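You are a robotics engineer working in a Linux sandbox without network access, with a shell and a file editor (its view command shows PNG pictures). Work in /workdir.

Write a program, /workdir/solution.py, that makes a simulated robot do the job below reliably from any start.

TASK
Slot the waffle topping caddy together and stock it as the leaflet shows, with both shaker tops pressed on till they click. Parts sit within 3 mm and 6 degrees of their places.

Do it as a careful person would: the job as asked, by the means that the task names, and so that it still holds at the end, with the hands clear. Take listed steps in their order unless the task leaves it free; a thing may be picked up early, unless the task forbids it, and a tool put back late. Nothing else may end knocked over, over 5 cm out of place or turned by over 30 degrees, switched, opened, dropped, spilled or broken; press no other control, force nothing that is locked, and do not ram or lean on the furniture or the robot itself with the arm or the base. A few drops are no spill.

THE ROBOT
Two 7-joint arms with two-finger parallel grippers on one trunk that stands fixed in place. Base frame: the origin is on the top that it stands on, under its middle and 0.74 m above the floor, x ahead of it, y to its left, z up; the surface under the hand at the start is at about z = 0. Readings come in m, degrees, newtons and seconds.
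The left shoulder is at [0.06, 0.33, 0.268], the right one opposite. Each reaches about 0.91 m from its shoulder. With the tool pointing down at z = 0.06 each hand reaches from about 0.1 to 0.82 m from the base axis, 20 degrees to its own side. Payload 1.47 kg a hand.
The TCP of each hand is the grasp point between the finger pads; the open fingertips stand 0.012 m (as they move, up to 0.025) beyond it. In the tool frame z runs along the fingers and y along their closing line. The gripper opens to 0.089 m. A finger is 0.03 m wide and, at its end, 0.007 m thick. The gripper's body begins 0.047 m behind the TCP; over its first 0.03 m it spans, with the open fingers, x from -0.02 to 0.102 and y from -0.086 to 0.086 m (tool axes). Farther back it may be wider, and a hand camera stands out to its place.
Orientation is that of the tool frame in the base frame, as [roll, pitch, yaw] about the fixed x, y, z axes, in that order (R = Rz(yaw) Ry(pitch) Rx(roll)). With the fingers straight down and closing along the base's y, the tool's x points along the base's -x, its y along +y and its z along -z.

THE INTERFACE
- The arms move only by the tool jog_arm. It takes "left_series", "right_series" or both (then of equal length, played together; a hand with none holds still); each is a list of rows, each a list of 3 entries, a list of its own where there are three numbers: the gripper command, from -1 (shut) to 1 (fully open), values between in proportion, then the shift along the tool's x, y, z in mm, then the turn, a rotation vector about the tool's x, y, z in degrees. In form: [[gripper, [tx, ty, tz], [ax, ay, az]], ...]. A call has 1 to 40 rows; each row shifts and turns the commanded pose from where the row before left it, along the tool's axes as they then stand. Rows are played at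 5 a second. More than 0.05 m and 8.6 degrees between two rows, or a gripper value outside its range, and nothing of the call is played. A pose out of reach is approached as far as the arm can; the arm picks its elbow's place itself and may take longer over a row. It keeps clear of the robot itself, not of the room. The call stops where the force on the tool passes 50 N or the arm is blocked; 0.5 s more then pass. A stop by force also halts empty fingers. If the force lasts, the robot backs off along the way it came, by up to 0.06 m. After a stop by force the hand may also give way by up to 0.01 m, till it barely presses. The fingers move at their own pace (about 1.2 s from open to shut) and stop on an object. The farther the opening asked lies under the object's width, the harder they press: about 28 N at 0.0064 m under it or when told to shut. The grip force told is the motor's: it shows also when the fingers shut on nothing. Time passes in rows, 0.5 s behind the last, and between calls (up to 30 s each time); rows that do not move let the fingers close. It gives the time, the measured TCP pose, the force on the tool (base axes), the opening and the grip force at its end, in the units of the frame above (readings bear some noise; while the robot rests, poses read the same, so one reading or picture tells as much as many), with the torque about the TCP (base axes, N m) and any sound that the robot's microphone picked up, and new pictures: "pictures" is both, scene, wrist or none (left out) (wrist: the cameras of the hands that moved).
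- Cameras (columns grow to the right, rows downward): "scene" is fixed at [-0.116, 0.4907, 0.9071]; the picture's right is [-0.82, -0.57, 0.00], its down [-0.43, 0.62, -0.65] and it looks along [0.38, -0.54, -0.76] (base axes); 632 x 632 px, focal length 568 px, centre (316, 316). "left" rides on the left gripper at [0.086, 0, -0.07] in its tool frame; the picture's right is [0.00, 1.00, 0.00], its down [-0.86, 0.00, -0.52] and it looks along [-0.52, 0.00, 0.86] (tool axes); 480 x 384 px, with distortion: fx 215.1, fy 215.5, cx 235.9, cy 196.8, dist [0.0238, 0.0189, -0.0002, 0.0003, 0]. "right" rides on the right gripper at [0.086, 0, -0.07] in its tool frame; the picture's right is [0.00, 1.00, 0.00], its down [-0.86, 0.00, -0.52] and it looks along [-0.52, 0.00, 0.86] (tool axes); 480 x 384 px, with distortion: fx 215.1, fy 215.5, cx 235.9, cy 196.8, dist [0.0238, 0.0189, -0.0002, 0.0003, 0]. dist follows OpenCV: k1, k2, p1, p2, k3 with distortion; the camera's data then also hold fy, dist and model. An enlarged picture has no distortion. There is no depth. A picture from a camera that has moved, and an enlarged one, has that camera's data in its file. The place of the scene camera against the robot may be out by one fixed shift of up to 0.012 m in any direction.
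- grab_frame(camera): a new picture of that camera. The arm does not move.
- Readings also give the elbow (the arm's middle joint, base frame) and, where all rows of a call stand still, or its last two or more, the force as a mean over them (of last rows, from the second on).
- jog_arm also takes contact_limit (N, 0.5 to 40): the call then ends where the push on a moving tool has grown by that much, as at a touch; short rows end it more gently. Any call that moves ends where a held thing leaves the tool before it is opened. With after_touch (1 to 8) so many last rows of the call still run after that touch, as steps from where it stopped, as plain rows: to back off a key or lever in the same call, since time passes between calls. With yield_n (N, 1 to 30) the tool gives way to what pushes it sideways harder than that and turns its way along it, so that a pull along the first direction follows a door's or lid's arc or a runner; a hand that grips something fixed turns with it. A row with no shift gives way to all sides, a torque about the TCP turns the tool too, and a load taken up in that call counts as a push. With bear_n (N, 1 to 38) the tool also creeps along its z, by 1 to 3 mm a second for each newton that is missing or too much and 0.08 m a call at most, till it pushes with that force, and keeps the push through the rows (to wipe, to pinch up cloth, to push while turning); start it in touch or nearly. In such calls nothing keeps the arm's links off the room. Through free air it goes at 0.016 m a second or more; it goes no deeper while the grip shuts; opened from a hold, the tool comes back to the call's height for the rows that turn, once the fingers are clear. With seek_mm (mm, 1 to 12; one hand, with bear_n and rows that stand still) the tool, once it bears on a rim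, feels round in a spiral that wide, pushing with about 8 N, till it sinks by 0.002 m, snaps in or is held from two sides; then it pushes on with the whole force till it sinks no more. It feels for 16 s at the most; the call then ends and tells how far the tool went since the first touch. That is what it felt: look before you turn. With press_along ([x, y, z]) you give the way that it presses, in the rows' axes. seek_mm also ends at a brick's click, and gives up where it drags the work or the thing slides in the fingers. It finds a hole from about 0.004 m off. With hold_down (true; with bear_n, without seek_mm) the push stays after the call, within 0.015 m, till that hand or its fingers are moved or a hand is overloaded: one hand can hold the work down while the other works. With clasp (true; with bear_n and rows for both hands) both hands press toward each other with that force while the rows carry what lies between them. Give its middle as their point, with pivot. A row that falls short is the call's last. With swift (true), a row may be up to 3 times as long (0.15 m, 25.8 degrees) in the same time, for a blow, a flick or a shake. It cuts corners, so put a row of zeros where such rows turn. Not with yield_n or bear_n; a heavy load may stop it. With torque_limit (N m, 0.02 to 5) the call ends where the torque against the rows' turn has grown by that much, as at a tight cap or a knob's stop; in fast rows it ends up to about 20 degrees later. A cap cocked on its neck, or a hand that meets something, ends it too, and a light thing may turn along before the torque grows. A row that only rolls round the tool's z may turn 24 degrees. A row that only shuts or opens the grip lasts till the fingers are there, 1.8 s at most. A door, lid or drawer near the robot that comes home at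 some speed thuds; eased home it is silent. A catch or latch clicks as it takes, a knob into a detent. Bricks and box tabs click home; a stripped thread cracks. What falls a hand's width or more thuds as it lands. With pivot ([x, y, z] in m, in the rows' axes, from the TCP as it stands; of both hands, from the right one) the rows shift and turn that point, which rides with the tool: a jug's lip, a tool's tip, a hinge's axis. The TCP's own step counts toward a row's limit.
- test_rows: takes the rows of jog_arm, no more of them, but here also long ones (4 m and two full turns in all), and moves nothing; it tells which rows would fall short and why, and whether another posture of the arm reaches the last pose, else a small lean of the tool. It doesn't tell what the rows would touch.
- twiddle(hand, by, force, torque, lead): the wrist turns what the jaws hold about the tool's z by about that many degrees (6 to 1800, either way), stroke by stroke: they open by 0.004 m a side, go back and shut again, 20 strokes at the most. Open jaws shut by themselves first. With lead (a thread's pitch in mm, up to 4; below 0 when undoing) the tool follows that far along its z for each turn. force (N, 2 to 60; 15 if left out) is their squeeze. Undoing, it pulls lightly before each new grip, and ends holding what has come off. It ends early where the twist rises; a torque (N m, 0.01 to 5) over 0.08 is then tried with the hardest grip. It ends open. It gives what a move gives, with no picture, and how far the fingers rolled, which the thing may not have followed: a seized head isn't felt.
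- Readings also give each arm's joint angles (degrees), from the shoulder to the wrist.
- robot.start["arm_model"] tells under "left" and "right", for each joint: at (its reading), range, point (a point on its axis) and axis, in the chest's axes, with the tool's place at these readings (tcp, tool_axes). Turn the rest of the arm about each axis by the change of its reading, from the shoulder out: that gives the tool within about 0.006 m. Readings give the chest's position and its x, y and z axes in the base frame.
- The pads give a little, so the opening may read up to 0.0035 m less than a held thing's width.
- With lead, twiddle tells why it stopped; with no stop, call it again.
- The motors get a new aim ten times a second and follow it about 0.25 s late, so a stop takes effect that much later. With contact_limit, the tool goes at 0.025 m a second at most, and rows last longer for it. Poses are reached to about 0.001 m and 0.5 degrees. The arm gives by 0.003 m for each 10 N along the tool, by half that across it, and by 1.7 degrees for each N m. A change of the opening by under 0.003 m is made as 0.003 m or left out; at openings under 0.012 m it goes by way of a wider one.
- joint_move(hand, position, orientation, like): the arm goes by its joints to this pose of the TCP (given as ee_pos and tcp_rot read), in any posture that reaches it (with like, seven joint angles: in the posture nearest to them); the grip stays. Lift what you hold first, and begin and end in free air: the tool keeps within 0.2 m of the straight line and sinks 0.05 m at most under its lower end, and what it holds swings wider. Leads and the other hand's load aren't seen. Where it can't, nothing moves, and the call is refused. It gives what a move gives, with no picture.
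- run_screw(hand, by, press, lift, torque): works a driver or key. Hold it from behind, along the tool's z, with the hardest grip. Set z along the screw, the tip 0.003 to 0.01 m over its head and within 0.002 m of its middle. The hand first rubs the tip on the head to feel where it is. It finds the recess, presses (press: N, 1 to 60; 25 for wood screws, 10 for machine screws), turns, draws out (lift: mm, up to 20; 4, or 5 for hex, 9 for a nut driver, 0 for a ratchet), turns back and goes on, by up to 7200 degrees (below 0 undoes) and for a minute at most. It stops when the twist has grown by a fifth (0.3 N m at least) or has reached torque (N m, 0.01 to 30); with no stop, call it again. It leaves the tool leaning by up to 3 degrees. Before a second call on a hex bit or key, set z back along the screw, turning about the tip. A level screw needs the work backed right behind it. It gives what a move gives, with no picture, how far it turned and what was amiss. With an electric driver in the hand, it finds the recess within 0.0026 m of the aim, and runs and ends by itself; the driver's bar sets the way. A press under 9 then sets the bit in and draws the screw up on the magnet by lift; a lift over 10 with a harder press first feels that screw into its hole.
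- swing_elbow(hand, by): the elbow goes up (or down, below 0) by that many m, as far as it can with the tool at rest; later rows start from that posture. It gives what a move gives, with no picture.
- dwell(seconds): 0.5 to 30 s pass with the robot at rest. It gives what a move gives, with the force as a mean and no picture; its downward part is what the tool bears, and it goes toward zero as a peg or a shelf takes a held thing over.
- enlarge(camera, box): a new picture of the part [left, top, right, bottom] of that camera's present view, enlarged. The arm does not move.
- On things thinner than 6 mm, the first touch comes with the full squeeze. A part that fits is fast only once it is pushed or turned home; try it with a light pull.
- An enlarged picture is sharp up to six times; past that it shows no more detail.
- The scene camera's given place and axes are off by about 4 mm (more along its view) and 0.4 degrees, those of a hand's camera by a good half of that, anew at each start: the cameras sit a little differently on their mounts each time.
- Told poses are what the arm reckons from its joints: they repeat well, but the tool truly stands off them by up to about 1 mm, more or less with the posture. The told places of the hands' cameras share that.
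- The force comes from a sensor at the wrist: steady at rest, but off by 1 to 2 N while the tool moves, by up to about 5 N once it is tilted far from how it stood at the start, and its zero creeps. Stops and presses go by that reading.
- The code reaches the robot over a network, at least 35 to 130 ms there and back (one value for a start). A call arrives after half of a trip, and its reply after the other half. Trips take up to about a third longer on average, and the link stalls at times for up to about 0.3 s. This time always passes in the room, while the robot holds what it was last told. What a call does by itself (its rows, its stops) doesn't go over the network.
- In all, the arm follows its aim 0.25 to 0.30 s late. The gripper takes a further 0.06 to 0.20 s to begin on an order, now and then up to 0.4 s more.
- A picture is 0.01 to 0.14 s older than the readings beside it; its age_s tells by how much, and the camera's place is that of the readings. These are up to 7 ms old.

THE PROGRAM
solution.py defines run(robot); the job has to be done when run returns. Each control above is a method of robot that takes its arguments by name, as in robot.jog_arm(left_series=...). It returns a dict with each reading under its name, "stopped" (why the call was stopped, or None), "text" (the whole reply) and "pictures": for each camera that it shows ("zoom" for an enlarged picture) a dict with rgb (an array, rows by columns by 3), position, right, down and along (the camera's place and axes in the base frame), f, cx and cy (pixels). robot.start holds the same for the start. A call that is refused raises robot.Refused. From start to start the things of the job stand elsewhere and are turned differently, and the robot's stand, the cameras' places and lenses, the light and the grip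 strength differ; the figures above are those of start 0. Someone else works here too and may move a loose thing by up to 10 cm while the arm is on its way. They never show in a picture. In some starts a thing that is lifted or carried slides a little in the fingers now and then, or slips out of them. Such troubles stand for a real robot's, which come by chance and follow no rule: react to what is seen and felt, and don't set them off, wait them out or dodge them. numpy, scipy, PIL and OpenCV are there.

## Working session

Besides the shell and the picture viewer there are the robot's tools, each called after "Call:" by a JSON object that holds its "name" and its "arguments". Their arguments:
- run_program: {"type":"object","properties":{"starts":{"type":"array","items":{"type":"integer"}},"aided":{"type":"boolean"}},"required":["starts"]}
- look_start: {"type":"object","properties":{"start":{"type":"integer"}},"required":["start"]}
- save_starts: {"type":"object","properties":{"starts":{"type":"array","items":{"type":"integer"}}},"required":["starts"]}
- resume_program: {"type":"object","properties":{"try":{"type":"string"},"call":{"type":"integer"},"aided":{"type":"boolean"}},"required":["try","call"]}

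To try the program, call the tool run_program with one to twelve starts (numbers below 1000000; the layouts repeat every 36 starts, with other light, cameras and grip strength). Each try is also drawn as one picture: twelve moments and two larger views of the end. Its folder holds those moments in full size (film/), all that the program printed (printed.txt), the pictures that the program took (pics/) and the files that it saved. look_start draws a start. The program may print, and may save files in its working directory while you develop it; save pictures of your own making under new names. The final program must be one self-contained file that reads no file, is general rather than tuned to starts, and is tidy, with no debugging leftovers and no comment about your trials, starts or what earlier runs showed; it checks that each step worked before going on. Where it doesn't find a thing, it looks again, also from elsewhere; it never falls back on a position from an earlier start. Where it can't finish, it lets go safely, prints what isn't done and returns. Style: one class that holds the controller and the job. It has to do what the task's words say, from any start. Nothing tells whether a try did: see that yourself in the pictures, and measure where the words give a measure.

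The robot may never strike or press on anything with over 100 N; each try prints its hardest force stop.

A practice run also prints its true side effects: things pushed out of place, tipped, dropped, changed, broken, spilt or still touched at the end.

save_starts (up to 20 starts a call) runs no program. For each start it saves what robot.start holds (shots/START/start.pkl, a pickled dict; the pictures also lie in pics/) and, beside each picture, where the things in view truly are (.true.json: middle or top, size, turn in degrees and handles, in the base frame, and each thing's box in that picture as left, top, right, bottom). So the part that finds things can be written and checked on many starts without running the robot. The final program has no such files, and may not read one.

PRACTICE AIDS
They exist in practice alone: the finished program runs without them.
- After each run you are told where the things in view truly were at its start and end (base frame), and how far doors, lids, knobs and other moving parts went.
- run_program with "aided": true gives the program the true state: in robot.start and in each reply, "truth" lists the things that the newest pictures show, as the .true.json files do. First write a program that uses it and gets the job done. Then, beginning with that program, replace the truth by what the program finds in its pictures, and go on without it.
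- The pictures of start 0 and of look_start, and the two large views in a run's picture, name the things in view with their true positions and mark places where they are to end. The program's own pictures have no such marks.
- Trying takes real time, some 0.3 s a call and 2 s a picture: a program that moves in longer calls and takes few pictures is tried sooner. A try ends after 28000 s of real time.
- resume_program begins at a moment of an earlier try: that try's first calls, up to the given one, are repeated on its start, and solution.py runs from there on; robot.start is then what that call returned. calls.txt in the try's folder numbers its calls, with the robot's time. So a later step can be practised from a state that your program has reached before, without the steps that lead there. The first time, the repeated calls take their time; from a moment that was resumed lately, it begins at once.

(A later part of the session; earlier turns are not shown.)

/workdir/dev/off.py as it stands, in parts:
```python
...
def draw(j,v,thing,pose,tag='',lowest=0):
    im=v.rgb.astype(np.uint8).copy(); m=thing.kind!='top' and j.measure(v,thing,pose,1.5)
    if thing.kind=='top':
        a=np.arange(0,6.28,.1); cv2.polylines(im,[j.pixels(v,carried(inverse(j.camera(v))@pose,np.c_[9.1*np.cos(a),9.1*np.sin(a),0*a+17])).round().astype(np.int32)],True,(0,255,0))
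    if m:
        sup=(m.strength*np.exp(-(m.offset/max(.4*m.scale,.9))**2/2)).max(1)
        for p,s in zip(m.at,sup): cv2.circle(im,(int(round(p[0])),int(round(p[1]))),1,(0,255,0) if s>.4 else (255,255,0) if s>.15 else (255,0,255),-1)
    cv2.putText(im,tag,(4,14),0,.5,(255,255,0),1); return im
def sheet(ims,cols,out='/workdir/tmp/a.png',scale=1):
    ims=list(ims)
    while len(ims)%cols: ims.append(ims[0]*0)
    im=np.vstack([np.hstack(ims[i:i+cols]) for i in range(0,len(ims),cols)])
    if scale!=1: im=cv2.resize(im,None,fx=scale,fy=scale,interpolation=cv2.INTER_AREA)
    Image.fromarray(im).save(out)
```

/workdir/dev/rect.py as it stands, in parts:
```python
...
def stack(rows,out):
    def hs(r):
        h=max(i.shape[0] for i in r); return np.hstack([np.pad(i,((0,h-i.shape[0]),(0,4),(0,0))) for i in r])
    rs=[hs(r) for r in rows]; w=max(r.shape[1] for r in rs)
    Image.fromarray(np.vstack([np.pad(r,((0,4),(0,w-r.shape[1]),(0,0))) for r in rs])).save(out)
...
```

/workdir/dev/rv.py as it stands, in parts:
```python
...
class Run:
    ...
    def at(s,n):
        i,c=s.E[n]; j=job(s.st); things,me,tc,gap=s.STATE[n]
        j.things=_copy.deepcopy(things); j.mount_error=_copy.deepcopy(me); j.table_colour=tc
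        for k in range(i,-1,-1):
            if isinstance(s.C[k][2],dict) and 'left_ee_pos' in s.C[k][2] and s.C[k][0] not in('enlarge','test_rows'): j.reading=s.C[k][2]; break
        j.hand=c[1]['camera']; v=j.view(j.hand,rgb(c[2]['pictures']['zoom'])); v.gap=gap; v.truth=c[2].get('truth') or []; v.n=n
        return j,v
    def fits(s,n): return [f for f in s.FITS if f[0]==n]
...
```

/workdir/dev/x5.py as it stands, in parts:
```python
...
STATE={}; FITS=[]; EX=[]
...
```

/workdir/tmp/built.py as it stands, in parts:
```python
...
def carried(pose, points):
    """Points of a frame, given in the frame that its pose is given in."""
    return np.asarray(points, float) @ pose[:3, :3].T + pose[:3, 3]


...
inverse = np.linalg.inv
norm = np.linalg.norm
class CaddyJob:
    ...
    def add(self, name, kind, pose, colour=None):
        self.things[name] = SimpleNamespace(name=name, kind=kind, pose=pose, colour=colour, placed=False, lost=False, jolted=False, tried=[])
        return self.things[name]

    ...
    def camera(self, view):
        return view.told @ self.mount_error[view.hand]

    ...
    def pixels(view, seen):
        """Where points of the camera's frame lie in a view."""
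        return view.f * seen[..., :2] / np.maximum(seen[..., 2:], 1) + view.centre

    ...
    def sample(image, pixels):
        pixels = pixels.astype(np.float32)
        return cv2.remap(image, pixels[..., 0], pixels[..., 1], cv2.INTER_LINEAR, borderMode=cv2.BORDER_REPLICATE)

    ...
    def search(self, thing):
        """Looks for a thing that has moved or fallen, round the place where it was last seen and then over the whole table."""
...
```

```bash
cd /workdir && cp tmp/solution_060.py solution.py; python dev/sm.py 062 | grep -v "practice re-seat" | cut -c1-330; grep -h DIST runs/062_*/log.txt | grep -v "divider\|board\|sign\|top" | awk '{$1="";$2="";print}' | sort -k2,3 | cut -c1-110 | sed 's/ pose//' | head -90
```

```text
== 062_start171 done 14 taps 2 1660 s ['3036']
   229 TROUBLE the left arm fell short
   523 TROUBLE the blueberry jar isn't in its place
   1270 TROUBLE the right hand can't get to the cinnamon shaker
   1550 TROUBLE the cinnamon shaker doesn't go in
   cros 0.4,-0.2 z8 | cros 0.6,0.1 z8 | hand 0.0,0.0 z8 | topp 0.0,0.0 z128 | suga -0.3,-3.1 z8!! | cinn 0.5,-0.5 z8 | stra -0.7,-2.5 z8!! | cara -1.0,0.2 z8 | spri -0.8,-0.8 z8 | blue -0.1,1.8 z8 | shak 0.5,-0.5 z83 | shak -0.3,-3.1 z83!!
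== 062_start183 done 14 taps 1 1384 s ['2334']
   928 TROUBLE the cinnamon shaker sits askew in the left hand
   965 TROUBLE the cinnamon shaker has moved
   1158 TROUBLE the left hand can't get to the sugar shaker
   cros 0.4,0.9 z8 | cros 0.5,1.2 z8 | hand 1.0,0.0 z8 | topp -0.0,1.0 z128 | suga 1.1,-1.0 z8 | cinn 0.2,-1.4 z8 | stra -0.1,-0.6 z8 | cara -0.1,1.0 z8 | spri 0.2,-1.7 z8 | blue -0.2,1.7 z8 | shak 1.1,-1.0 z83 | shak 0.2,-1.4 z83
== 062_start185 done 14 taps 0 1263 s ['2052']
   749 TROUBLE the sprinkles jar isn't in its place
   cros 0.4,-0.2 z8 | cros 0.7,1.1 z8 | hand 1.0,-0.1 z8 | topp 0.0,0.0 z128 | suga 0.9,-1.2 z8 | cinn 0.5,-0.5 z8 | stra 0.3,-1.6 z8 | cara -1.0,0.2 z8 | spri 1.1,-1.9 z8 | blue -1.1,1.9 z8 | shak 0.5,-0.5 z83 | shak 0.9,-1.2 z83
== 062_start201 done 14 taps 3 2299 s ['4123']
   440 TROUBLE the blueberry jar isn't in its place
   1143 TROUBLE the left hand can't get to the sugar shaker
   1198 TROUBLE the sugar shaker isn't in its place
   1310 TROUBLE the right hand can't get to the cinnamon shaker
   1585 TROUBLE the cinnamon shaker doesn't go in
   cros 0.4,0.8 z8 | cros 0.6,0.3 z8 | hand 0.0,0.0 z8 | topp -1.0,-0.1 z128 | suga 0.2,-2.3 z8 | cinn 1.2,1.8 z8 | stra -0.3,-0.8 z8 | cara 1.0,-0.6 z8 | spri 1.2,-0.7 z8 | blue 1.7,1.9 z8!! | shak 0.2,-2.3 z83 | shak 1.2,1.8 z83
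  caramel bottle caddy [-2.8, 0.1, -1.4] [0.0, 1.2, 0.0] err [0.9, -0.6, 0.0]
  caramel bottle caddy [-2.9, 0.2, -1.3] [-0.0, 1.1, -0.0] err [0.0, 0.2, 0.0]
  caramel bottle caddy [-3.3, 0.0, -1.5] [-0.0, 0.8, -0.0] err [0.9, -0.7, -0.0]
  caramel bottle caddy [-3.8, 0.4, -1.9] [-0.0, 1.0, -0.0] err [-0.4, -0.2, 0.0]
  strawberry bottle caddy [-3.1, -0.2, -1.6] [0.0, 0.8, 0.0] err [0.3, 0.2, 0.0]
  strawberry bottle caddy [-3.1, 0.1, -1.3] [-0.0, 1.0, -0.0] err [0.7, 0.1, -0.0]
  strawberry bottle caddy [-3.3, 0.4, -1.7] [0.0, 0.8, 0.0] err [0.2, 0.2, 0.0]
  strawberry bottle caddy [-4.1, 0.4, -1.2] [0.0, 0.9, 0.0] err [0.8, -0.6, 0.0]
  caramel bottle table [-2.6, -0.1, -1.9] [-0.0, 0.3, 0.0] err [1.0, 0.3, 0.0]
  caramel bottle table [-2.7, -0.3, -1.6] [-0.0, 0.6, 0.0] err [0.1, -0.8, 0.0]
  caramel bottle table [-2.9, -0.0, -2.4] [-0.0, 0.4, 0.0] err [-0.0, 0.0, -0.0]
  caramel bottle table [-3.2, 0.3, -2.7] [0.0, 0.4, 0.0] err [0.3, 0.2, 0.0]
  strawberry bottle table [-2.7, -0.1, -1.7] [0.0, 0.5, 0.0] err [0.2, 0.2, -0.0]
  strawberry bottle table [-2.7, -0.1, -3.3] [0.0, -0.2, 0.0] err [-0.2, -0.3, -0.0]
  strawberry bottle table [-2.7, 0.1, -2.1] [0.0, 0.4, -0.0] err [0.3, -0.4, 0.0]
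  strawberry bottle table [-3.3, 0.1, -2.5] [-0.0, 0.1, -0.0] err [0.1, 0.1, 0.0]
  blueberry jar caddy [0.1, 0.1, -0.6] [-0.0, -0.8, -0.0] err [0.8, -0.2, 0.5]
  blueberry jar caddy [0.3, 0.5, -0.5] [-0.0, -0.4, 0.0] err [-0.1, 0.0, 0.5]
  blueberry jar caddy [0.4, 0.1, -0.2] [0.0, -0.5, 0.0] err [-0.2, -0.1, 0.5]
  blueberry jar caddy [0.5, 0.1, -0.1] [0.0, -0.7, -0.0] err [0.4, -0.1, 0.5]
  blueberry jar caddy [0.7, -0.0, -0.0] [0.0, -0.4, 0.0] err [0.1, -0.5, 0.5]
  blueberry jar caddy [0.7, 0.3, -0.3] [-0.0, -0.4, -0.0] err [-0.8, -0.1, 0.5]
  sprinkles jar caddy [-0.0, -0.2, -0.2] [-0.0, -0.5, 0.0] err [0.8, 0.3, 0.5]
  sprinkles jar caddy [0.2, 0.1, -0.3] [-0.0, -0.5, 0.0] err [0.0, 0.1, 0.5]
  sprinkles jar caddy [0.2, 0.2, -0.5] [-0.0, -0.3, -0.0] err [-0.7, -0.1, 0.5]
  sprinkles jar caddy [0.6, -0.1, -0.4] [0.0, -0.9, -0.0] err [0.6, -0.2, 0.5]
  sprinkles jar caddy [0.7, 0.1, -0.2] [0.0, -0.4, -0.0] err [-0.8, -0.5, 0.5]
  blueberry jar table [-0.8, 0.2, -0.6] [0.0, 0.3, -0.0] err [-0.0, -0.6, 0.5]
  blueberry jar table [-1.8, 0.2, -0.6] [-0.0, 0.5, -0.0] err [-0.3, 0.3, 0.5]
  blueberry jar table [-2.2, -0.5, 1.2] [-0.0, 2.1, -0.0] err [-0.7, -0.4, 1.0]
  blueberry jar table [-2.4, 0.1, -1.1] [0.0, 0.3, -0.0] err [1.2, 0.5, 0.5]
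  sprinkles jar table [-0.4, -0.5, -0.7] [0.0, 0.1, -0.0] err [-1.1, -0.3, 0.5]
  sprinkles jar table [-0.9, -0.3, -0.3] [0.0, 0.2, -0.0] err [-1.1, 0.5, 0.5]
  sprinkles jar table [-1.1, 0.5, -0.4] [-0.0, 0.2, -0.0] err [-0.8, 0.4, 0.5]
  sprinkles jar table [-1.4, 0.4, -0.8] [-0.0, 0.1, -0.0] err [-0.3, 0.4, 0.5]
  cinnamon shaker caddy [-0.0, -0.1, -0.8] [0.0, 0.9, -0.0] err [-0.5, -0.5, -0.0]
  cinnamon shaker caddy [-0.1, -0.0, -0.2] [-0.0, -0.7, -0.0] err [0.6, 0.3, -0.0]
  cinnamon shaker caddy [-0.7, -0.0, -1.5] [-0.0, 0.4, -0.0] err [0.3, -0.1, -0.0]
  cinnamon shaker caddy [0.1, 0.1, -1.4] [-0.0, -0.9, 0.0] err [-0.1, 0.0, 0.0]
  cinnamon shaker caddy [0.3, 0.0, -0.8] [0.0, -0.6, -0.0] err [-0.4, 0.2, -0.0]
  cinnamon shaker caddy [0.5, 0.2, -0.6] [-0.0, -0.6, -0.0] err [-0.7, 0.2, -0.0]
  cinnamon shaker caddy [0.6, 0.2, -1.4] [-0.0, 0.5, -0.0] err [-0.6, -0.0, 0.1]
  cinnamon shaker caddy [0.6, 0.6, -1.2] [-0.0, 0.6, -0.0] err [-0.4, 0.5, 0.1]
  sugar shaker caddy [-0.6, -0.2, -1.3] [0.0, 0.7, 0.0] err [0.7, -0.3, 0.0]
  sugar shaker caddy [-0.9, -0.1, -1.3] [0.0, 1.1, -0.0] err [-0.6, -0.3, 0.1]
  sugar shaker caddy [0.2, 0.1, -0.7] [-0.0, -0.9, 0.0] err [0.6, 0.6, -0.0]
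  sugar shaker caddy [0.2, 0.4, -0.6] [-0.0, -0.5, -0.0] err [-0.6, -0.2, -0.0]
  sugar shaker caddy [0.3, -0.0, -0.3] [-0.0, -0.6, -0.0] err [-0.3, 0.0, -0.0]
  sugar shaker caddy [0.3, 0.1, -0.8] [-0.0, -0.8, 0.0] err [-0.2, 0.4, 0.0]
  sugar shaker caddy [0.4, 0.1, -1.2] [-0.0, 0.3, -0.0] err [-0.9, 0.1, 0.2]
  sugar shaker caddy [0.7, -0.1, -1.3] [-0.0, 0.6, -0.0] err [-0.8, 0.5, 0.1]
  sugar shaker caddy [0.8, 0.4, -1.2] [-0.0, 0.6, -0.0] err [-0.1, 0.1, 0.0]
  cinnamon shaker table [-0.9, 0.1, -1.1] [-0.0, -0.0, -0.0] err [-0.2, -0.6, 0.0]
  cinnamon shaker table [-1.0, 0.1, -1.3] [0.0, -0.1, -0.0] err [-0.4, -0.1, 0.0]
  cinnamon shaker table [-1.3, -0.1, -1.2] [-0.0, 0.2, 0.0] err [-0.9, 0.1, -0.0]
  cinnamon shaker table [-1.3, 0.2, -1.3] [-0.0, 1.3, 0.0] err [-0.4, 0.3, -0.0]
  cinnamon shaker table [-1.4, -0.1, -1.3] [0.0, 0.2, -0.0] err [-0.6, 1.0, -0.0]
  cinnamon shaker table [-1.9, 0.1, -1.4] [-0.0, 1.2, -0.0] err [-0.4, -0.0, 0.0]
  cinnamon shaker table [-2.1, -0.0, -1.3] [0.0, -0.1, -0.0] err [-1.0, -0.4, 0.2]
  cinnamon shaker table [-2.6, -0.4, -2.0] [0.0, 1.4, 0.0] err [0.4, 0.4, -0.1]
  cinnamon shaker table [-2.7, -0.5, -2.1] [-0.0, 1.3, -0.0] err [-0.5, -0.5, 0.1]
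  sugar shaker table [-1.0, 0.1, -1.1] [-0.0, 0.1, 0.0] err [-0.7, -0.3, -0.0]
  sugar shaker table [-1.1, -0.3, -1.0] [-0.0, -0.2, 0.0] err [0.1, 0.3, -0.0]
  sugar shaker table [-1.1, 0.1, -1.2] [0.0, 0.1, -0.0] err [-0.5, -0.2, -0.0]
  sugar shaker table [-1.4, -0.1, -1.5] [0.0, 0.0, 0.0] err [-0.6, 0.5, 0.0]
```

```bash
cd /workdir && cat > dev/t33.py <<'E'
import re,glob,sys,numpy as np
for f in sorted(glob.glob('/workdir/runs/'+sys.argv[1]+'*/log.txt')):
    L=open(f).read().split('\n'); print(f.split('/')[-2]); g=None
    for i,l in enumerate(L):
        m=re.search(r"CHOOSE .*\('(\w)\w+'.*'grasp', (\d+)",l)
        if m: g=m.group(1)+m.group(2)
        m=re.search(r'DIST (\w+) (jar|bottle|shaker) (\w+) (\[.*?\]) (\[.*?\])',l)
        if m:
            d=eval(m.group(4)); r=eval(m.group(5)); H=[]
            for k in L[i+1:]:
                if 'CHOOSE' in k: break
                h=re.search(r'held .* d (\[.*?\]) (\[.*?\])',k)
                if h: H.append((eval(h.group(1)),eval(h.group(2))))
            if H and m.group(2)!='bottle' or H and len(sys.argv)>2: print('  ',m.group(1)[:4],m.group(3),g,'dist',d[0],d[2],r[1],'lifted',H[0][0][0],H[0][0][2],H[0][1][1])
E
python dev/t33.py 062 1; grep -n "def grasps" -A32 src/20_plan.py; grep -n "distortion" src/*.py; grep -n "^GRIPS" -A12 src/00_head.py
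```

```text
062_start171
062_start183
062_start185
062_start201
207:    def grasps(self, thing):
208-        """The ways to hold a thing: the tool's pose in its frame, its width there and the opening on the way to it."""
209-        width, _, tips = GRIPS[thing.kind]
210-        for lean in (0, 10, 20, 30, -10, -20):
211-            corner = 12 * abs(np.sin(np.radians(lean))) * (thing.kind in ROUND)
212-            yield frame(z=tips + corner) @ pointing_down(lean) @ frame(z=-tip_reach(width)), width, self.opening_for(thing)
213-        for kinds, width, opening, depth, leans, grips in SIDE_GRIPS:
214-            for lean, (x, z, spin) in product(leans, grips) if fallen(thing.pose) and thing.kind in kinds else ():
215-                yield frame(x, 0, z) @ turn(*spin) @ pointing_down(lean) @ frame(z=depth - tip_reach(width)), width, opening
216-
217-    def options(self, thing, goals, hands):
218-        """Ways to take a thing and to set it at one of its goals, the best first."""
219-        beside_board = ("board",) if self.crowded_by_board(thing) is not None else ()
220-        prisms = self.prisms(without=(thing.name, *beside_board))
221-        spins = range(0, 360, 15) if thing.kind in ROUND else (0, 180)
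222-
223-        def crowding(pose, hand_points, least):
224-            points = carried(pose, hand_points)
225-            room = min(self.clearance(points, prisms), points[:, 2].min() + 1 + fallen(thing.pose))
226-            free = self.column_room(points).min()
227-            if room <= least or free <= 0 or slant(pose) < 140 and self.clearance(carried(pose, [WRIST]), prisms) < 100:
228-                return np.inf
229-            return 40 / (room - least + 1) + 20 / (free + 5)
230-
231-        def one_sided(goal):
232-            """A thing that is only laid down lies best where either hand can go on with it."""
233-            return abs(goal[1, 3]) / 25 * (fallen(goal) and thing.kind != "top")
234-
235-        found = []
236-        for index, (grasp, width, opening) in enumerate(self.grasps(thing)):
237-            open_hand, shut_hand = self.hand_points(opening), self.hand_points(width + 5)
238-            if fallen(thing.pose):
239-                open_hand = np.vstack([open_hand, open_hand - (0, 0, self.hover_height(thing))])
src/30_see.py:297:        thing.pose = shifted(thing.pose, z=-20) if pose is None else pose @ inverse(thing.distortion)
src/50_job.py:95:        thing.distortion = np.eye(4) if seen is None else inverse(thing.pose) @ seen
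43:GRIPS = {
44-    "divider": (6, 20, 30), "board": (8, 32, 113), "sign": (17, 41, 22),
45-    "bottle": (48, 68, 67), "jar": (48, 68, 53), "shaker": (48, 68, 56), "capped": (48, 68, 56), "top": (46.6, 66, 3),
46-}
47-# How fallen things are held: their kinds, the width, the opening on the way there, how far the fingertips pass the grip's
48-# middle, the tool's leans, and the grips, each as x and z of its middle and its turn against an upright grip.
49-SIDE_LEANS = (-45, -55, -65, -75, -85, -105, -155, -165, 70, 90, 110)
50-SIDE_GRIPS = [
51-    (["divider"], 57.3, 59.7, 0.5, [-83], [(x, 43.5, (0, 0, 90)) for x in (33.35, -33.35)]),
52-    (["divider"], 46, 56, 2.2, [0], [(x, 23, (roll, 0, 0)) for x in (0, 48, -48) for roll in (90, -90)]),
53-    (["divider"], 6, 20, 16, [0], [(0, 0, (180, 0, 0))]),
54-    (["board"], 19, 31, 3.2, [0], [(0, 124.5, (roll, 0, 0)) for roll in (90, -90)]),
55-    (["sign"], 80, 89, 2.5, [-71, -150], [(0, 26, (0, 0, 90))]),
```

```bash
cd /workdir && sed -i "s/h=re.search(r'held .\* d /h=re.search(r'see '+m.group(1)+r' .* d /" dev/t33.py && python dev/t33.py 062 1
```

```text
062_start171
   blue table r0 dist -1.8 -0.6 0.5 lifted -1.3 -0.6 0.4
   blue caddy l0 dist 0.4 -0.2 -0.5 lifted -1.9 -0.6 0.4
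   blue caddy l0 dist 0.3 -0.5 -0.4 lifted -1.5 -0.8 0.3
   stra table l0 dist -2.7 -1.7 0.5 lifted -2.6 -2.6 0.2
   stra caddy l0 dist -4.1 -1.2 0.9 lifted -3.3 -1.5 0.4
   cara table l0 dist -2.9 -2.4 0.4 lifted -3.0 -2.0 0.6
   cara caddy r0 dist -2.9 -1.3 1.1 lifted -2.0 -2.4 0.4
   spri table r0 dist -1.1 -0.4 0.2 lifted -1.2 -0.9 0.3
   spri caddy l0 dist 0.2 -0.5 -0.3 lifted -1.1 -0.7 0.3
   suga table r0 dist -1.0 -1.1 0.1 lifted -0.2 -0.6 0.1
   suga caddy r0 dist 0.3 -0.8 -0.8 lifted -1.2 -1.3 -0.1
   cinn table r0 dist -1.0 -1.3 -0.1 lifted -1.5 -1.7 -0.1
   cinn caddy l0 dist -0.1 -0.2 -0.7 lifted -1.9 -1.2 -0.0
   suga caddy r1 dist 0.8 -1.2 0.6 lifted -1.5 -0.8 1.7
   cinn caddy l1 dist 0.6 -1.4 0.5 lifted 0.6 3.1 0.5
   cinn table l0 dist -1.3 -1.3 1.3 lifted -1.6 -1.5 1.3
062_start183
   blue table l0 dist -0.8 -0.6 0.3 lifted -0.4 -0.7 0.2
   blue caddy r0 dist 0.1 -0.6 -0.8 lifted -1.9 -0.5 0.1
   stra table r0 dist -2.7 -2.1 0.4 lifted -3.0 -2.0 0.4
   stra caddy l0 dist -3.1 -1.3 1.0 lifted -2.6 -1.5 0.5
   cara table r0 dist -2.7 -1.6 0.6 lifted -2.9 -2.1 0.4
   cara caddy l0 dist -2.8 -1.4 1.2 lifted -2.3 -1.8 0.7
   spri table l0 dist -0.9 -0.3 0.2 lifted -0.9 -0.3 0.1
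   spri caddy r0 dist 0.7 -0.2 -0.4 lifted -0.9 -0.6 0.4
   suga table r0 dist -1.4 -1.5 0.0 lifted -1.5 -1.5 0.2
   suga caddy l0 dist 0.3 -0.3 -0.6 lifted -0.9 -0.1 0.2
   cinn table l0 dist -0.9 -1.1 -0.0 lifted -6.5 6.8 0.2
   cinn table r0 dist -1.4 -1.3 0.2 lifted -1.8 -1.3 0.3
   cinn caddy r0 dist 0.3 -0.8 -0.6 lifted -0.9 -0.7 -0.1
   suga caddy r1 dist -0.9 -1.3 1.1 lifted -2.4 -1.5 1.7
   cinn caddy l0 dist -0.0 -0.8 0.9 lifted -1.5 -0.7 1.4
062_start185
   blue table r0 dist -2.4 -1.1 0.3 lifted -2.4 -1.7 0.3
   blue caddy l0 dist 0.7 -0.3 -0.4 lifted -1.2 -0.0 0.5
   stra table r0 dist -2.7 -3.3 -0.2 lifted -2.9 -3.2 -0.2
   stra caddy l0 dist -3.3 -1.7 0.8 lifted -3.3 -2.1 0.2
   cara table r0 dist -3.2 -2.7 0.4 lifted -2.8 -2.4 0.3
   cara caddy r0 dist -3.8 -1.9 1.0 lifted -2.7 -2.4 0.3
   spri table r0 dist -1.4 -0.8 0.1 lifted -0.7 -0.8 0.0
   spri caddy l0 dist 0.6 -0.4 -0.9 lifted -1.6 -0.8 0.0
   spri caddy l0 dist -0.0 -0.2 -0.5 lifted -1.7 -0.6 0.3
   suga table l0 dist -1.1 -1.2 0.1 lifted -1.1 -1.0 0.2
   suga caddy r0 dist 0.2 -0.7 -0.9 lifted -1.6 -1.5 -0.3
   cinn table r1 dist -2.1 -1.3 -0.1 lifted -1.8 -1.6 -0.3
   cinn caddy l0 dist 0.1 -1.4 -0.9 lifted -0.9 -1.6 -0.3
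   suga caddy r0 dist -0.6 -1.3 0.7 lifted -1.6 -0.7 1.4
   cinn caddy l0 dist -0.7 -1.5 0.4 lifted -1.5 -1.1 1.1
062_start201
   blue table r3 dist -2.2 1.2 2.1 lifted -0.4 2.7 1.7
   blue caddy r0 dist 0.7 -0.0 -0.4 lifted -1.1 -0.6 0.3
   blue caddy l0 dist 0.5 -0.1 -0.7 lifted -1.3 -0.2 0.2
   stra table l0 dist -3.3 -2.5 0.1 lifted -3.4 -2.2 0.3
   stra caddy r0 dist -3.1 -1.6 0.8 lifted -3.0 -2.0 0.5
   cara table r0 dist -2.6 -1.9 0.3 lifted -2.7 -1.4 0.5
   cara caddy l0 dist -3.3 -1.5 0.8 lifted -2.5 -2.0 0.2
   spri table r0 dist -0.4 -0.7 0.1 lifted -0.3 -0.7 0.1
   spri caddy l0 dist 0.2 -0.3 -0.5 lifted -1.7 -0.5 0.3
   suga table r0 dist -1.1 -1.0 -0.2 lifted -1.2 -0.8 -0.1
   suga caddy l0 dist 0.2 -0.6 -0.5 lifted -1.5 -1.3 0.0
   cinn table l0 dist -1.3 -1.2 0.2 lifted -1.1 -1.2 0.1
   cinn caddy r0 dist 0.5 -0.6 -0.6 lifted -0.7 -1.2 0.0
   suga caddy r1 dist 0.7 -1.3 0.6 lifted -1.9 -1.4 1.3
   suga caddy r1 dist 0.4 -1.2 0.3 lifted -1.8 -1.6 1.2
   cinn caddy l1 dist 0.6 -1.2 0.6 lifted -0.0 2.8 0.7
   cinn table r1 dist -2.7 -2.1 1.3 lifted -2.6 -1.7 1.5
   cinn table r1 dist -2.6 -2.0 1.4 lifted -2.9 -1.7 1.4
   cinn table l0 dist -1.9 -1.4 1.2 lifted -2.4 -1.0 1.4
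```

```bash
cd /workdir && awk '$1>=1280 && $1<=2200' runs/062_start201/log.txt | grep -v "see base\|PRINT" | cut -c1-150 | awk '/see cinnamon/{k=$2; if(k==last){next}; last=k} {print}' | head -75
```

```text
1280  #232 r see second shaker top q1.00 d [1.3, -1.0, 0.0] [0.0, 0.0, 0.0] err [-2.1, -0.0, 1.5]
1286   lower 16 4 STOP after 8.4 z 125.8
1288   move {'bear_n': 10} [] [-1.4, -2.3, 9.2] 125.7 
1289   move {'bear_n': 16} ['heard: snap'] [-2.4, -3.6, 15.9] 124.9 
1292 DONE second shaker top
1292  #234 r see cinnamon shaker q1.00 d [1.6, -1.1, 0.0] [0.0, 0.0, 0.0] err [-0.7, 0.2, -0.0]
1292 TROUBLE RuntimeError: practice re-seat
1302 CHOOSE cinnamon shaker ('right', 13.4, 0, 'grasp', 0, [251.0, -138.0]) [251.0, -138.0]
1302  #235 r see cinnamon shaker q1.00 d [1.7, -1.3, 0.0] [0.0, 0.0, 0.0] err [-0.7, 0.2, -0.0]
1305  #236 r see cinnamon shaker q1.00 d [0.2, -0.0, 0.0] [0.0, 0.0, 0.0] err [-0.5, 0.3, -0.0]
1310 TROUBLE RuntimeError: the right hand can't get to the cinnamon shaker
1331 CHOOSE cinnamon shaker ('left', 13.6, 30, 'grasp', 1, [251.0, -138.0]) [250.0, -137.0]
1331  #237 l see cinnamon shaker q1.00 d [0.5, 0.6, 0.0] [0.0, 0.0, 0.0] err [0.2, -0.3, -0.0]
1333  #238 l see cinnamon shaker q1.00 d [-0.1, 0.1, 0.0] [0.0, 0.0, 0.0] err [0.1, -0.4, -0.0]
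1340  #239 l see cinnamon shaker q0.53 d [0.6, 0.6, -1.2] [-0.0, 0.6, -0.0] err [0.9, -0.1, 1.0]
1340   DIST cinnamon shaker caddy [0.6, 0.6, -1.2] [-0.0, 0.6, -0.0] pose err [-0.4, 0.5, 0.1]
1345  #240 l see cinnamon shaker q0.53 d [-0.0, 0.0, 2.8] [-0.0, 0.7, 0.0] err [-0.3, -0.0, -2.9]
1355   lower 8.5 3 free foot 49.9
1358   lower 36.9 8 free foot 12.8
1360   lower 8.3 5 STOP after -0.3 foot 12.2
1364  #242 l see cinnamon shaker q0.54 d [0.9, 1.2, -1.2] [0.0, 0.6, 0.0] err [-0.6, -0.4, -2.8]
1369   lower 8.5 3 free foot 49.8
1372   lower 36.8 8 free foot 12.8
1374   lower 8.3 5 STOP after -0.4 foot 12.4
1378  #244 l see cinnamon shaker q0.54 d [1.2, 0.3, -0.3] [0.0, 0.6, 0.0] err [0.1, -0.4, -3.7]
1385   lower 8.5 3 free foot 50.3
1388   lower 37.3 8 free foot 13.0
1390   lower 9.1 5 STOP after -1.0 foot 13.2
1394  #246 l see cinnamon shaker q0.55 d [0.3, 0.5, -1.7] [0.0, 0.8, 0.0] err [-0.6, 0.3, -3.6]
1398   lower 8.5 3 free foot 49.6
1402   lower 36.6 8 free foot 12.4
1404   lower 8.3 5 STOP after -0.6 foot 12.5
1408  #248 l see cinnamon shaker q0.54 d [0.2, 0.9, -1.5] [0.0, 0.4, -0.0] err [-0.2, -0.5, -2.7]
1414   lower 8.5 3 free foot 49.2
1417   lower 36.2 8 free foot 13.6
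1419   lower 9.0 5 STOP after 0.3 foot 12.2
1423  #250 l see cinnamon shaker q0.53 d [1.1, 0.5, -1.0] [-0.0, 0.7, 0.0] err [0.0, 0.2, -3.1]
1429   lower 8.5 3 free foot 49.6
1432   lower 36.6 8 free foot 13.4
1434   lower 8.3 5 STOP after -0.2 foot 12.5
1438  #252 l see cinnamon shaker q0.54 d [0.7, 0.8, -1.5] [0.0, 0.5, -0.0] err [0.2, -0.3, -2.6]
1448   lower 8.5 3 free foot 49.0
1451   lower 36.0 8 free foot 13.4
1454   lower 8.4 5 STOP after 0.2 foot 12.1
1458  #254 l see cinnamon shaker q0.53 d [0.6, 0.5, -0.2] [0.0, 0.7, 0.0] err [0.5, -0.1, -3.8]
1468   lower 8.5 3 free foot 49.7
1471   lower 36.7 8 free foot 12.9
1473   lower 8.9 5 STOP after -0.7 foot 12.9
1477  #256 l see cinnamon shaker q0.54 d [0.8, 0.6, -2.1] [-0.0, 0.4, 0.0] err [-0.3, -0.1, -2.5]
1487   lower 8.5 3 free foot 49.3
1490   lower 36.3 8 free foot 12.6
1492   lower 8.0 5 STOP after 0.0 foot 12.0
1496  #258 l see cinnamon shaker q0.53 d [0.6, 0.7, -1.5] [-0.0, 0.6, -0.0] err [-0.6, -0.7, -3.1]
1506   lower 8.5 3 free foot 50.1
1509   lower 37.1 8 free foot 12.9
1511   lower 7.8 5 STOP after -0.2 foot 11.9
1515  #260 l see cinnamon shaker q0.54 d [1.0, 0.5, 0.3] [-0.0, 0.8, -0.0] err [0.2, -0.3, -4.3]
1521   lower 8.5 3 free foot 49.5
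1524   lower 36.5 8 free foot 13.3
1526   lower 9.3 5 STOP after -1.1 foot 13.6
1530  #262 l see cinnamon shaker q0.55 d [0.3, 0.8, -2.0] [0.0, 0.5, -0.0] err [0.2, -0.7, -3.6]
1540   lower 8.5 3 free foot 49.3
1543   lower 36.3 8 free foot 14.0
1546   lower 9.1 5 STOP after -0.1 foot 12.7
1550  #264 l see cinnamon shaker q0.53 d [1.0, 0.4, -0.4] [-0.0, 0.7, 0.0] err [0.0, 0.1, -4.2]
1559   lower 8.5 3 free foot 50.7
1562   lower 37.7 8 free foot 13.3
1565   lower 9.3 5 STOP after -1.0 foot 13.3
1569  #266 l see cinnamon shaker q0.54 d [0.5, 0.5, -1.5] [-0.0, 0.6, -0.0] err [0.2, 0.2, -3.5]
1577   lower 8.5 3 free foot 49.2
1580   lower 36.2 8 free foot 13.9
1582   lower 9.3 5 STOP after -0.4 foot 13.1
1585 TROUBLE RuntimeError: the cinnamon shaker doesn't go in
1585   LOW True [166, 166, 166, 150, 118, 86, 72, 40, 12, 12, 12, 12, 12, 12, 12, 12, 12, 12, 12, 17, 17, 17, 17, 12, 12, 12, 12, 12, 12, 14]
1589  #268 l see cinnamon shaker q0.54 d [0.6, 0.9, -1.3] [-0.0, 0.7, -0.0] err [-0.2, -0.8, -3.4]
```

```bash
cd /workdir && cat dev/v2.py dev/off.py; awk '$1>=1585 && $1<=2300' runs/062_start201/log.txt | grep "TROUBLE\|CHOOSE\|DIST\|DONE\|MISS" | cut -c1-150; sed -n 60,110p src/00_head.py
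```

```text
"""v2.py RUN n n n ... : overlay of the fits"""
exec(open('/workdir/dev/rv.py').read())
R=Run('/workdir/runs/'+sys.argv[1]); ims=[]
for a in sys.argv[2:]:
    if '_' in a: R=Run('/workdir/runs/'+a); continue
    n=int(a); j,v=R.at(n); F=R.fits(n)
    if not F: ims.append(cv2.putText(v.rgb.astype(np.uint8).copy(),f'#{n}',(4,14),0,.5,(255,255,0),1)); continue
    _,name,p0,spread,about,p,q=F[-1]; th=j.things[name]
    ims.append(draw(j,v,th,p,f'#{n} {name} q{q:.2f}'))
print(ims[0].shape); sheet([cv2.resize(i,(640,512)) for i in ims],3 if len(ims)>4 else 2)
"""offline helpers"""
import sys; sys.path.insert(0,"/workdir/dev")
import sys,os,glob,pickle,subprocess,numpy as np,cv2,types
from PIL import Image
np.set_printoptions(precision=2,suppress=True,linewidth=200)
src=''.join(open(f).read() for f in sorted(glob.glob('/workdir/src/*.py')))
exec(compile(src,'/workdir/tmp/built.py','exec'),globals()); open('/workdir/tmp/built.py','w').write(src)
exec(open('/workdir/dev/x_aid.py').read(),globals())
COL={'base':'brown','divider':'wood','board':'wood','sign':'green','cinnamon':'brown','strawberry':'red','caramel':'orange','sprinkles':'pink','blueberry':'blue'}
def loadrun(d):
    st,C=pickle.load(open(d+'/rec.pkl','rb'))
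    F=sorted(glob.glob(d+'/pics/*.png'),key=lambda f:int(f.split('/')[-1].split('_')[0]))
    for h in st['pictures']: st['pictures'][h]['rgb']=np.array(Image.open(f'{d}/pics/000_{h}.png').convert('RGB'))
    F=[f for f in F if not f.split('/')[-1].startswith('000')]; k=0
    for c in C:
        if isinstance(c[2],dict) and c[2].get('pictures'):
            for p in c[2]['pictures'].values():
                if k<len(F): p['file']=F[k]
                k+=1
    return st,C
def rgb(p):
    p=dict(p); p['rgb']=np.array(Image.open(p['file']).convert('RGB')); return p
def job(st,cls=None):
    return (cls or CaddyJob)(types.SimpleNamespace(start=st))
def draw(j,v,thing,pose,tag='',lowest=0):
    im=v.rgb.astype(np.uint8).copy(); m=thing.kind!='top' and j.measure(v,thing,pose,1.5)
    if thing.kind=='top':
        a=np.arange(0,6.28,.1); cv2.polylines(im,[j.pixels(v,carried(inverse(j.camera(v))@pose,np.c_[9.1*np.cos(a),9.1*np.sin(a),0*a+17])).round().astype(np.int32)],True,(0,255,0))
    if m:
        sup=(m.strength*np.exp(-(m.offset/max(.4*m.scale,.9))**2/2)).max(1)
        for p,s in zip(m.at,sup): cv2.circle(im,(int(round(p[0])),int(round(p[1]))),1,(0,255,0) if s>.4 else (255,255,0) if s>.15 else (255,0,255),-1)
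    cv2.putText(im,tag,(4,14),0,.5,(255,255,0),1); return im
def sheet(ims,cols,out='/workdir/tmp/a.png',scale=1):
    ims=list(ims)
    while len(ims)%cols: ims.append(ims[0]*0)
    im=np.vstack([np.hstack(ims[i:i+cols]) for i in range(0,len(ims),cols)])
    if scale!=1: im=cv2.resize(im,None,fx=scale,fy=scale,interpolation=cv2.INTER_AREA)
    Image.fromarray(im).save(out)
1585 TROUBLE RuntimeError: the cinnamon shaker doesn't go in
1627 CHOOSE cinnamon shaker ('right', 6.8, 255, 'grasp', 1, [251.0, -139.0]) [330.0, -280.0]
1636   DIST cinnamon shaker table [-2.7, -0.5, -2.1] [-0.0, 1.3, -0.0] pose err [-0.5, -0.5, 0.1]
1876 TROUBLE RuntimeError: the cinnamon shaker doesn't go in
1903 CHOOSE cinnamon shaker ('right', 7.4, 315, 'grasp', 1, [251.0, -138.0]) [330.0, -280.0]
1912   DIST cinnamon shaker table [-2.6, -0.4, -2.0] [0.0, 1.4, 0.0] pose err [0.4, 0.4, -0.1]
2167 TROUBLE RuntimeError: the cinnamon shaker doesn't go in
2205 CHOOSE cinnamon shaker ('left', 7.9, 300, 'grasp', 0, [252.0, -138.0]) [330.0, -280.0]
2214   DIST cinnamon shaker table [-1.9, 0.1, -1.4] [-0.0, 1.2, -0.0] pose err [-0.4, -0.0, 0.0]
2239   MISS cinnamon shaker [-0.4, 0.7, 0.4] [-0.4, -0.0, 0.3]
2242 DONE cinnamon shaker
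2262 CHOOSE sign ('right', 6.6, 180, 'grasp', 0, [287.0, -76.0]) [65.0, 117.0]
2271   DIST sign table [0.0, 0.0, 0.0] [0.0, 0.0, 0.0] pose err [0.4, -0.3, -0.0] -0.2
2295   MISS sign [0.5, -0.8, -0.7] [0.0, 0.2, 0.1]
2299 DONE sign
]
# How far over its seat the foot of a part is when it can first touch the caddy.
ENTRY = {"divider": 40, "board": 46, "sign": 14, "bottle": 46, "jar": 46, "shaker": 46, "capped": 46, "top": 11}
ROUND = ("bottle", "jar", "shaker", "capped", "top")
# Where the foot of a part is tried, one after the other, when it doesn't go in.
TAPS = [(0, 0), (0, 0), (0.8, 0), (-0.8, 0), (0, 0.7), (0, -0.7), (0.8, 0.8), (-0.8, -0.8), (0.8, -0.8), (-0.8, 0.8),
        (1.6, 0), (-1.6, 0), (0, 1.4), (0, -1.4)]
# The survey of the table: bearing and distance from the shoulder, and the tool's lean.
SURVEY = {
    "left": [(20, 360, -14), (-15, 450, -20), (-45, 360, -14), (-75, 300, -5)],
    "right": [(78, 300, -5), (50, 360, -14), (30, 450, -20), (0, 330, -8), (-15, 450, -20), (-50, 450, -20), (-90, 360, -14), (-140, 330, -8)],
}
# The same for looking across the table, in place of the other hand; the bearing is given towards that hand.
SURVEY_ACROSS = [(20, 600, -45), (38, 620, -55), (56, 620, -55), (68, 480, -55)]
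# From where a place is viewed all round, in a frame whose x points away from the shoulder.
VIEWPOINTS = [(-40, 170), (130, 110), (0, 0), (130, -110), (-40, -170)]

# Hue, its tolerance and the least and most saturation of each colour, in log chroma.
COLOURS = {
    "brown": (-35, 17, 0.33, 9), "wood": (-58, 22, 0.17, 0.58), "green": (-145, 35, 0.18, 9), "blue": (101, 25, 0.25, 9),
    "pink": (20, 13, 0.3, 9), "red": (0, 10, 0.6, 9), "orange": (-55, 11, 0.6, 9),
}
# Half outlines: of the plates, after their thickness, as x and z, and of the round things as radius and z.
PLATES = {
    "base": (133.7, [(102.85, 0), (102.85, 48)]),
    "divider": (6.0, [(62, 0), (62, 46), (6.2, 46), (4.7, 43.7), (4.7, 23)]),
    "board": (8.0, [(28.8, 0), (28.8, 23), (36.2, 23), (36.2, 0), (98, 0), (98, 48), (56, 90), (56, 128), (50, 134),
                    (0, 134), (0, 115), (39, 115), (39, 93)]),
    "sign": (17.0, [(40, 0), (40, 44)]),
    "leaflet": (1.0, [(210, 0), (210, 304)]),
}
PROFILES = {
    "shaker": [(24, 0), (24, 74), (18.8, 74), (18.8, 84), (17.8, 86)],
    "capped": [(24, 0), (24, 74), (23.3, 75), (23.3, 88.5), (20.5, 92)],
    "jar": [(24, 0), (24, 70.6), (23.7, 71.3), (22, 73), (22, 85), (21.2, 87)],
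    "bottle": [(24, 0), (24, 86), (15.8, 98), (15.8, 111)],
    "top": [(19.4, 14), (19.4, 0), (23.3, 0), (23.3, 13.5), (20.5, 17)],
}
# The heights between which a thing is white or bears white letters.
WHITE_BANDS = {"bottle": [(55, 79), (97, 130)], "jar": [(46, 66)], "shaker": [(48, 68)], "capped": [(48, 68)], "sign": [(33, 40)]}
HOLE_RING = 9.1
# The share of its edges or holes that has to be found for a thing to count as seen.
GOOD_FIT = {"base": 0.5, "divider": 0.5, "board": 0.42, "sign": 0.3, **dict.fromkeys(ROUND, 0.3), "shaker": 0.35}
# How well edges and colours from all round have to fit for a search to end at once, and for it to succeed at all.
SURE_FIT, FAIR_FIT = 0.26, 0.14
# Level layers by which things are found from afar, given as their prisms are.
PATTERNS = {
    "base": PRISMS["base"] + [(0, 0, 95, 59, 0, 8)],
    "board": [(0, 0, 96, 4, 0, 48), (0, 0, 56, 4, 0, 92), (0, 0, 52, 4, 0, 133)],
    "divider": [(0, 0, 62, 3, 0, 26), (0, 0, 62, 3, 0, 46)],
    "sign": [(0, 0, 40, 8.5, 0, 4), (0, 0, 40, 8.5, 0, 42)],
```

```bash
cd /workdir && cat dev/rv.py; awk '$1>=1625 && $1<=1690' runs/062_start201/log.txt | grep -v "see base" | cut -c1-130 | head -30; cat > dev/t34.py <<'E'
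exec(open('/workdir/dev/rv.py').read())
R=Run('/workdir/runs/'+sys.argv[1]); ims=[]
for a in sys.argv[2:]:
    n=int(a); j,v=R.at(n); F=R.fits(n)
    _,name,p0,spread,about,p,q=F[0]; th=j.things[name]
    ims.append(draw(j,v,th,p,f'#{n} {name} q{q:.2f}'))
sheet([cv2.resize(i,(640,512)) for i in ims],2)
E
python dev/t34.py 062_start201 239 240
```

```text
"""replay helpers: R=Run(dir); j,v=R.at(n)"""
exec(open('/workdir/dev/off.py').read())
import copy as _copy
class Run:
    def __init__(s,d):
        s.d=d; s.st,s.C=loadrun(d); s.STATE,s.FITS=pickle.load(open(d+'/state.pkl','rb'))
        s.E=[(i,c) for i,c in enumerate(s.C) if c[0]=='enlarge']
    def at(s,n):
        i,c=s.E[n]; j=job(s.st); things,me,tc,gap=s.STATE[n]
        j.things=_copy.deepcopy(things); j.mount_error=_copy.deepcopy(me); j.table_colour=tc
        for k in range(i,-1,-1):
            if isinstance(s.C[k][2],dict) and 'left_ee_pos' in s.C[k][2] and s.C[k][0] not in('enlarge','test_rows'): j.reading=s.C[k][2]; break
        j.hand=c[1]['camera']; v=j.view(j.hand,rgb(c[2]['pictures']['zoom'])); v.gap=gap; v.truth=c[2].get('truth') or []; v.n=n
        return j,v
    def fits(s,n): return [f for f in s.FITS if f[0]==n]
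def truth_of(v,thing,pose):
    c=[t for t in v.truth if NAMES.get(t['name'])==thing.kind.replace('capped','shaker')]
    if not c: return None
    return min(c,key=lambda t:norm(np.array(t['centre'])*1000-carried(pose,(0,0,height_of(thing.kind)/2))))
1627 CHOOSE cinnamon shaker ('right', 6.8, 255, 'grasp', 1, [251.0, -139.0]) [330.0, -280.0]
1627  #269 r see cinnamon shaker q1.00 d [0.3, 0.3, 0.0] [0.0, 0.0, -0.0] err [0.4, 0.5, -0.1]
1630  #270 r see cinnamon shaker q1.00 d [0.0, 0.1, 0.0] [0.0, 0.0, 0.0] err [0.2, 0.5, -0.0]
1636  #271 r see cinnamon shaker q0.52 d [-2.7, -0.5, -2.1] [-0.0, 1.3, -0.0] err [-1.8, -0.0, 2.5]
1636  #271 r see cinnamon shaker q0.52 d [-2.7, -0.4, -2.0] [0.0, 1.3, -0.0] err [-1.7, -0.1, 2.4]
1636  #271 r see cinnamon shaker q0.43 d [-3.0, -0.4, 14.9] [0.0, 5.1, -0.0] err [0.6, -0.1, 1.1]
1636   DIST cinnamon shaker table [-2.7, -0.5, -2.1] [-0.0, 1.3, -0.0] pose err [-0.5, -0.5, 0.1]
1638   LOW True [12, 12, 12, 12, 12, 14, 14, 14, 12, 12, 12, 12, 12, 40, 72, 72, 90, 90, 90, 78, 66]
1646  #272 r see cinnamon shaker q0.52 d [-2.6, 0.1, -1.7] [0.0, 1.5, 0.0] err [-1.9, 0.2, 1.7]
1646  #272 r see cinnamon shaker q0.52 d [-2.5, 0.2, -1.5] [0.0, 1.7, 0.0] err [-1.8, 0.2, 1.4]
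1646  #272 r see cinnamon shaker q0.39 d [-8.3, 0.4, 6.9] [0.0, 10.6, 0.0] err [0.5, -0.1, 9.5]
1648  #273 r see cinnamon shaker q0.54 d [-0.5, -0.7, 1.1] [0.0, -0.1, 0.0] err [-0.7, -0.1, -2.1]
1648  #273 r see cinnamon shaker q0.53 d [-0.5, -0.7, 1.3] [0.0, -0.0, -0.0] err [-0.6, -0.1, -2.3]
1648  #273 r see cinnamon shaker q0.40 d [-8.5, -0.2, 6.5] [-0.0, 10.5, -0.0] err [1.3, -0.6, 9.0]
1650  #274 r see cinnamon shaker q0.53 d [-2.3, -0.0, -1.2] [-0.0, 1.5, 0.0] err [-0.4, 0.3, -3.0]
1650  #274 r see cinnamon shaker q0.53 d [-2.0, 0.0, -0.4] [-0.0, 1.9, 0.0] err [0.1, 0.3, -3.9]
1650  #274 r see cinnamon shaker q0.40 d [-10.8, 0.3, 3.3] [-0.0, 11.9, 0.0] err [0.9, -0.0, 9.5]
1659   lower 8.5 3 free foot 50.2
1662   lower 37.2 8 free foot 13.2
1664   lower 8.9 5 STOP after -1.2 foot 13.4
1668  #276 r see cinnamon shaker q0.53 d [-2.3, -0.7, -1.4] [-0.0, 1.5, -0.0] err [0.1, 0.5, -3.3] TILT 1
1668  #276 r see cinnamon shaker q0.52 d [-2.2, -0.7, -1.2] [-0.0, 1.6, -0.0] err [0.2, 0.5, -3.5] TILT 1
1668  #276 r see cinnamon shaker q0.41 d [-11.2, 0.2, 2.5] [-0.0, 11.4, -0.0] err [1.0, -0.5, 9.8] TILT 1
1672   lower 8.5 3 free foot 49.4
1676   lower 36.4 8 free foot 14.2
1678   lower 9.9 5 STOP after -1.0 foot 14.0
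1682  #278 r see cinnamon shaker q0.52 d [-3.1, -0.6, -2.4] [-0.0, 1.1, 0.0] err [-0.8, 0.2, -2.9]
1682  #278 r see cinnamon shaker q0.51 d [-2.7, -0.4, -1.5] [-0.0, 1.5, 0.0] err [-0.3, 0.1, -3.9]
1682  #278 r see cinnamon shaker q0.41 d [-11.5, -0.1, 2.0] [-0.0, 11.3, 0.0] err [0.6, -0.2, 9.5]
1687   lower 8.5 3 free foot 50.0
```

View /workdir/tmp/a.png

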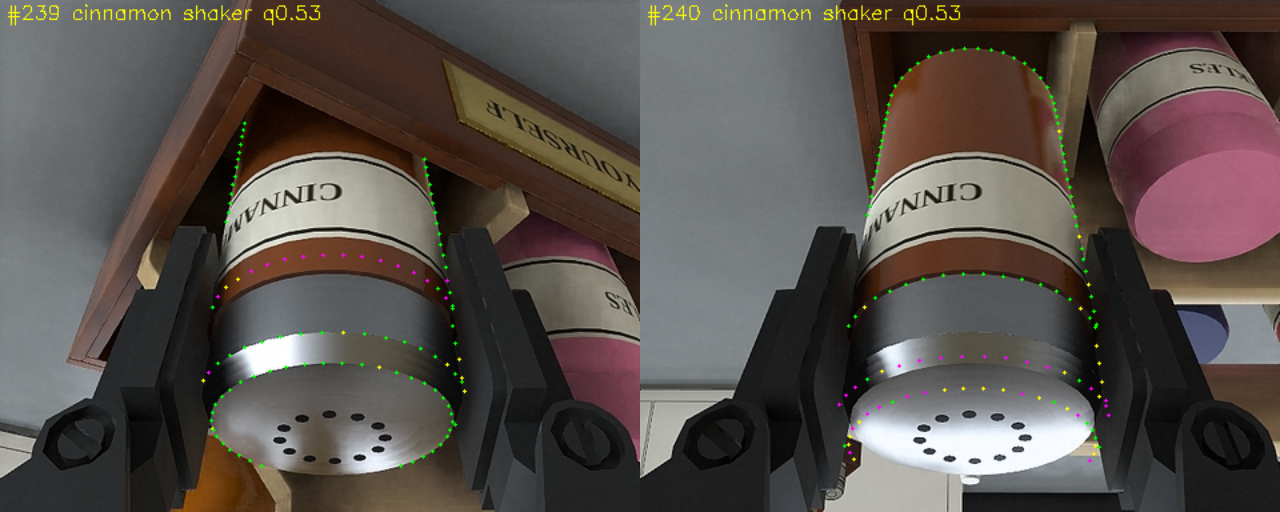

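```bash
cd /workdir && cat > dev/t35.py <<'E'
exec(open('/workdir/dev/rv.py').read())
# score map over (r,z) of rings, in views of capped shakers, with the pose known from the holes / kinematics
cases={'held':[], 'free':[]}
for d in sorted(glob.glob('/workdir/runs/062*')):
    R=Run(d); seen=set(); cnt={}
    for n,name,p0,spread,about,p,q in R.FITS:
        if n in seen or 'shaker' not in name or 'top' in name: continue
        th=R.STATE[n][0][name]
        if th.kind!='capped': continue
        seen.add(n); held=spread[4]>0
        if held and not np.allclose(th.pose,th.origin,atol=.3): continue
        j,v=R.at(n); cases['held' if held else 'free'].append((j,v,j.things[name],p0 if held else p))
print({k:len(c) for k,c in cases.items()})
rs=np.arange(18,27,.25); zs=np.arange(68,96,.25); a=np.radians(np.arange(0,360,5)); ims=[]
for key,C in cases.items():
    S=np.zeros((len(zs),len(rs)))
    for j,v,th,p in C:
        g=cv2.GaussianBlur(np.log(v.rgb+10),(0,0),1.0); gx=cv2.Sobel(g,-1,1,0); gy=cv2.Sobel(g,-1,0,1); T=inverse(j.camera(v))@p; eye=carried(inverse(T),(0,0,0))
        aa=a[np.cos(a-np.arctan2(eye[1],eye[0]))>.3]
        for i,z in enumerate(zs):
            P=np.stack([rs[:,None]*np.cos(aa),rs[:,None]*np.sin(aa),z+0*rs[:,None]*aa],-1); px=j.pixels(v,carried(T,P)); t=np.gradient(px,axis=1); t/=norm(t,axis=-1,keepdims=True)
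            e=norm(j.sample(gx,px)*t[...,1:]-j.sample(gy,px)*t[...,:1],axis=-1); S[i]+=(e/(e+.5)).mean(1)
    S/=len(C); pk=(S==cv2.dilate(S,np.ones((5,5))))&(S>.35)
    print(key,[(float(rs[k]),float(zs[i]),round(float(S[i,k]),2)) for i,k in zip(*np.nonzero(pk))])
    ims.append(cv2.applyColorMap(cv2.resize((S[::-1]/S.max()*255).astype(np.uint8),None,fx=6,fy=6,interpolation=0),cv2.COLORMAP_JET)[...,::-1])
sheet(ims,2)
E
python dev/t35.py
```

```text
{'held': 13, 'free': 52}
held [(24.5, 68.0, 0.65), (25.5, 68.0, 0.66), (22.25, 73.5, 0.66), (23.75, 75.0, 0.67), (23.0, 86.0, 0.57), (20.75, 90.0, 0.71), (26.75, 93.25, 0.35), (25.75, 95.0, 0.37)]
free [(24.5, 68.0, 0.69), (22.75, 74.25, 0.69), (24.25, 75.25, 0.65), (24.25, 77.25, 0.64), (23.25, 86.25, 0.61), (21.0, 90.0, 0.61), (23.0, 95.0, 0.39)]
```

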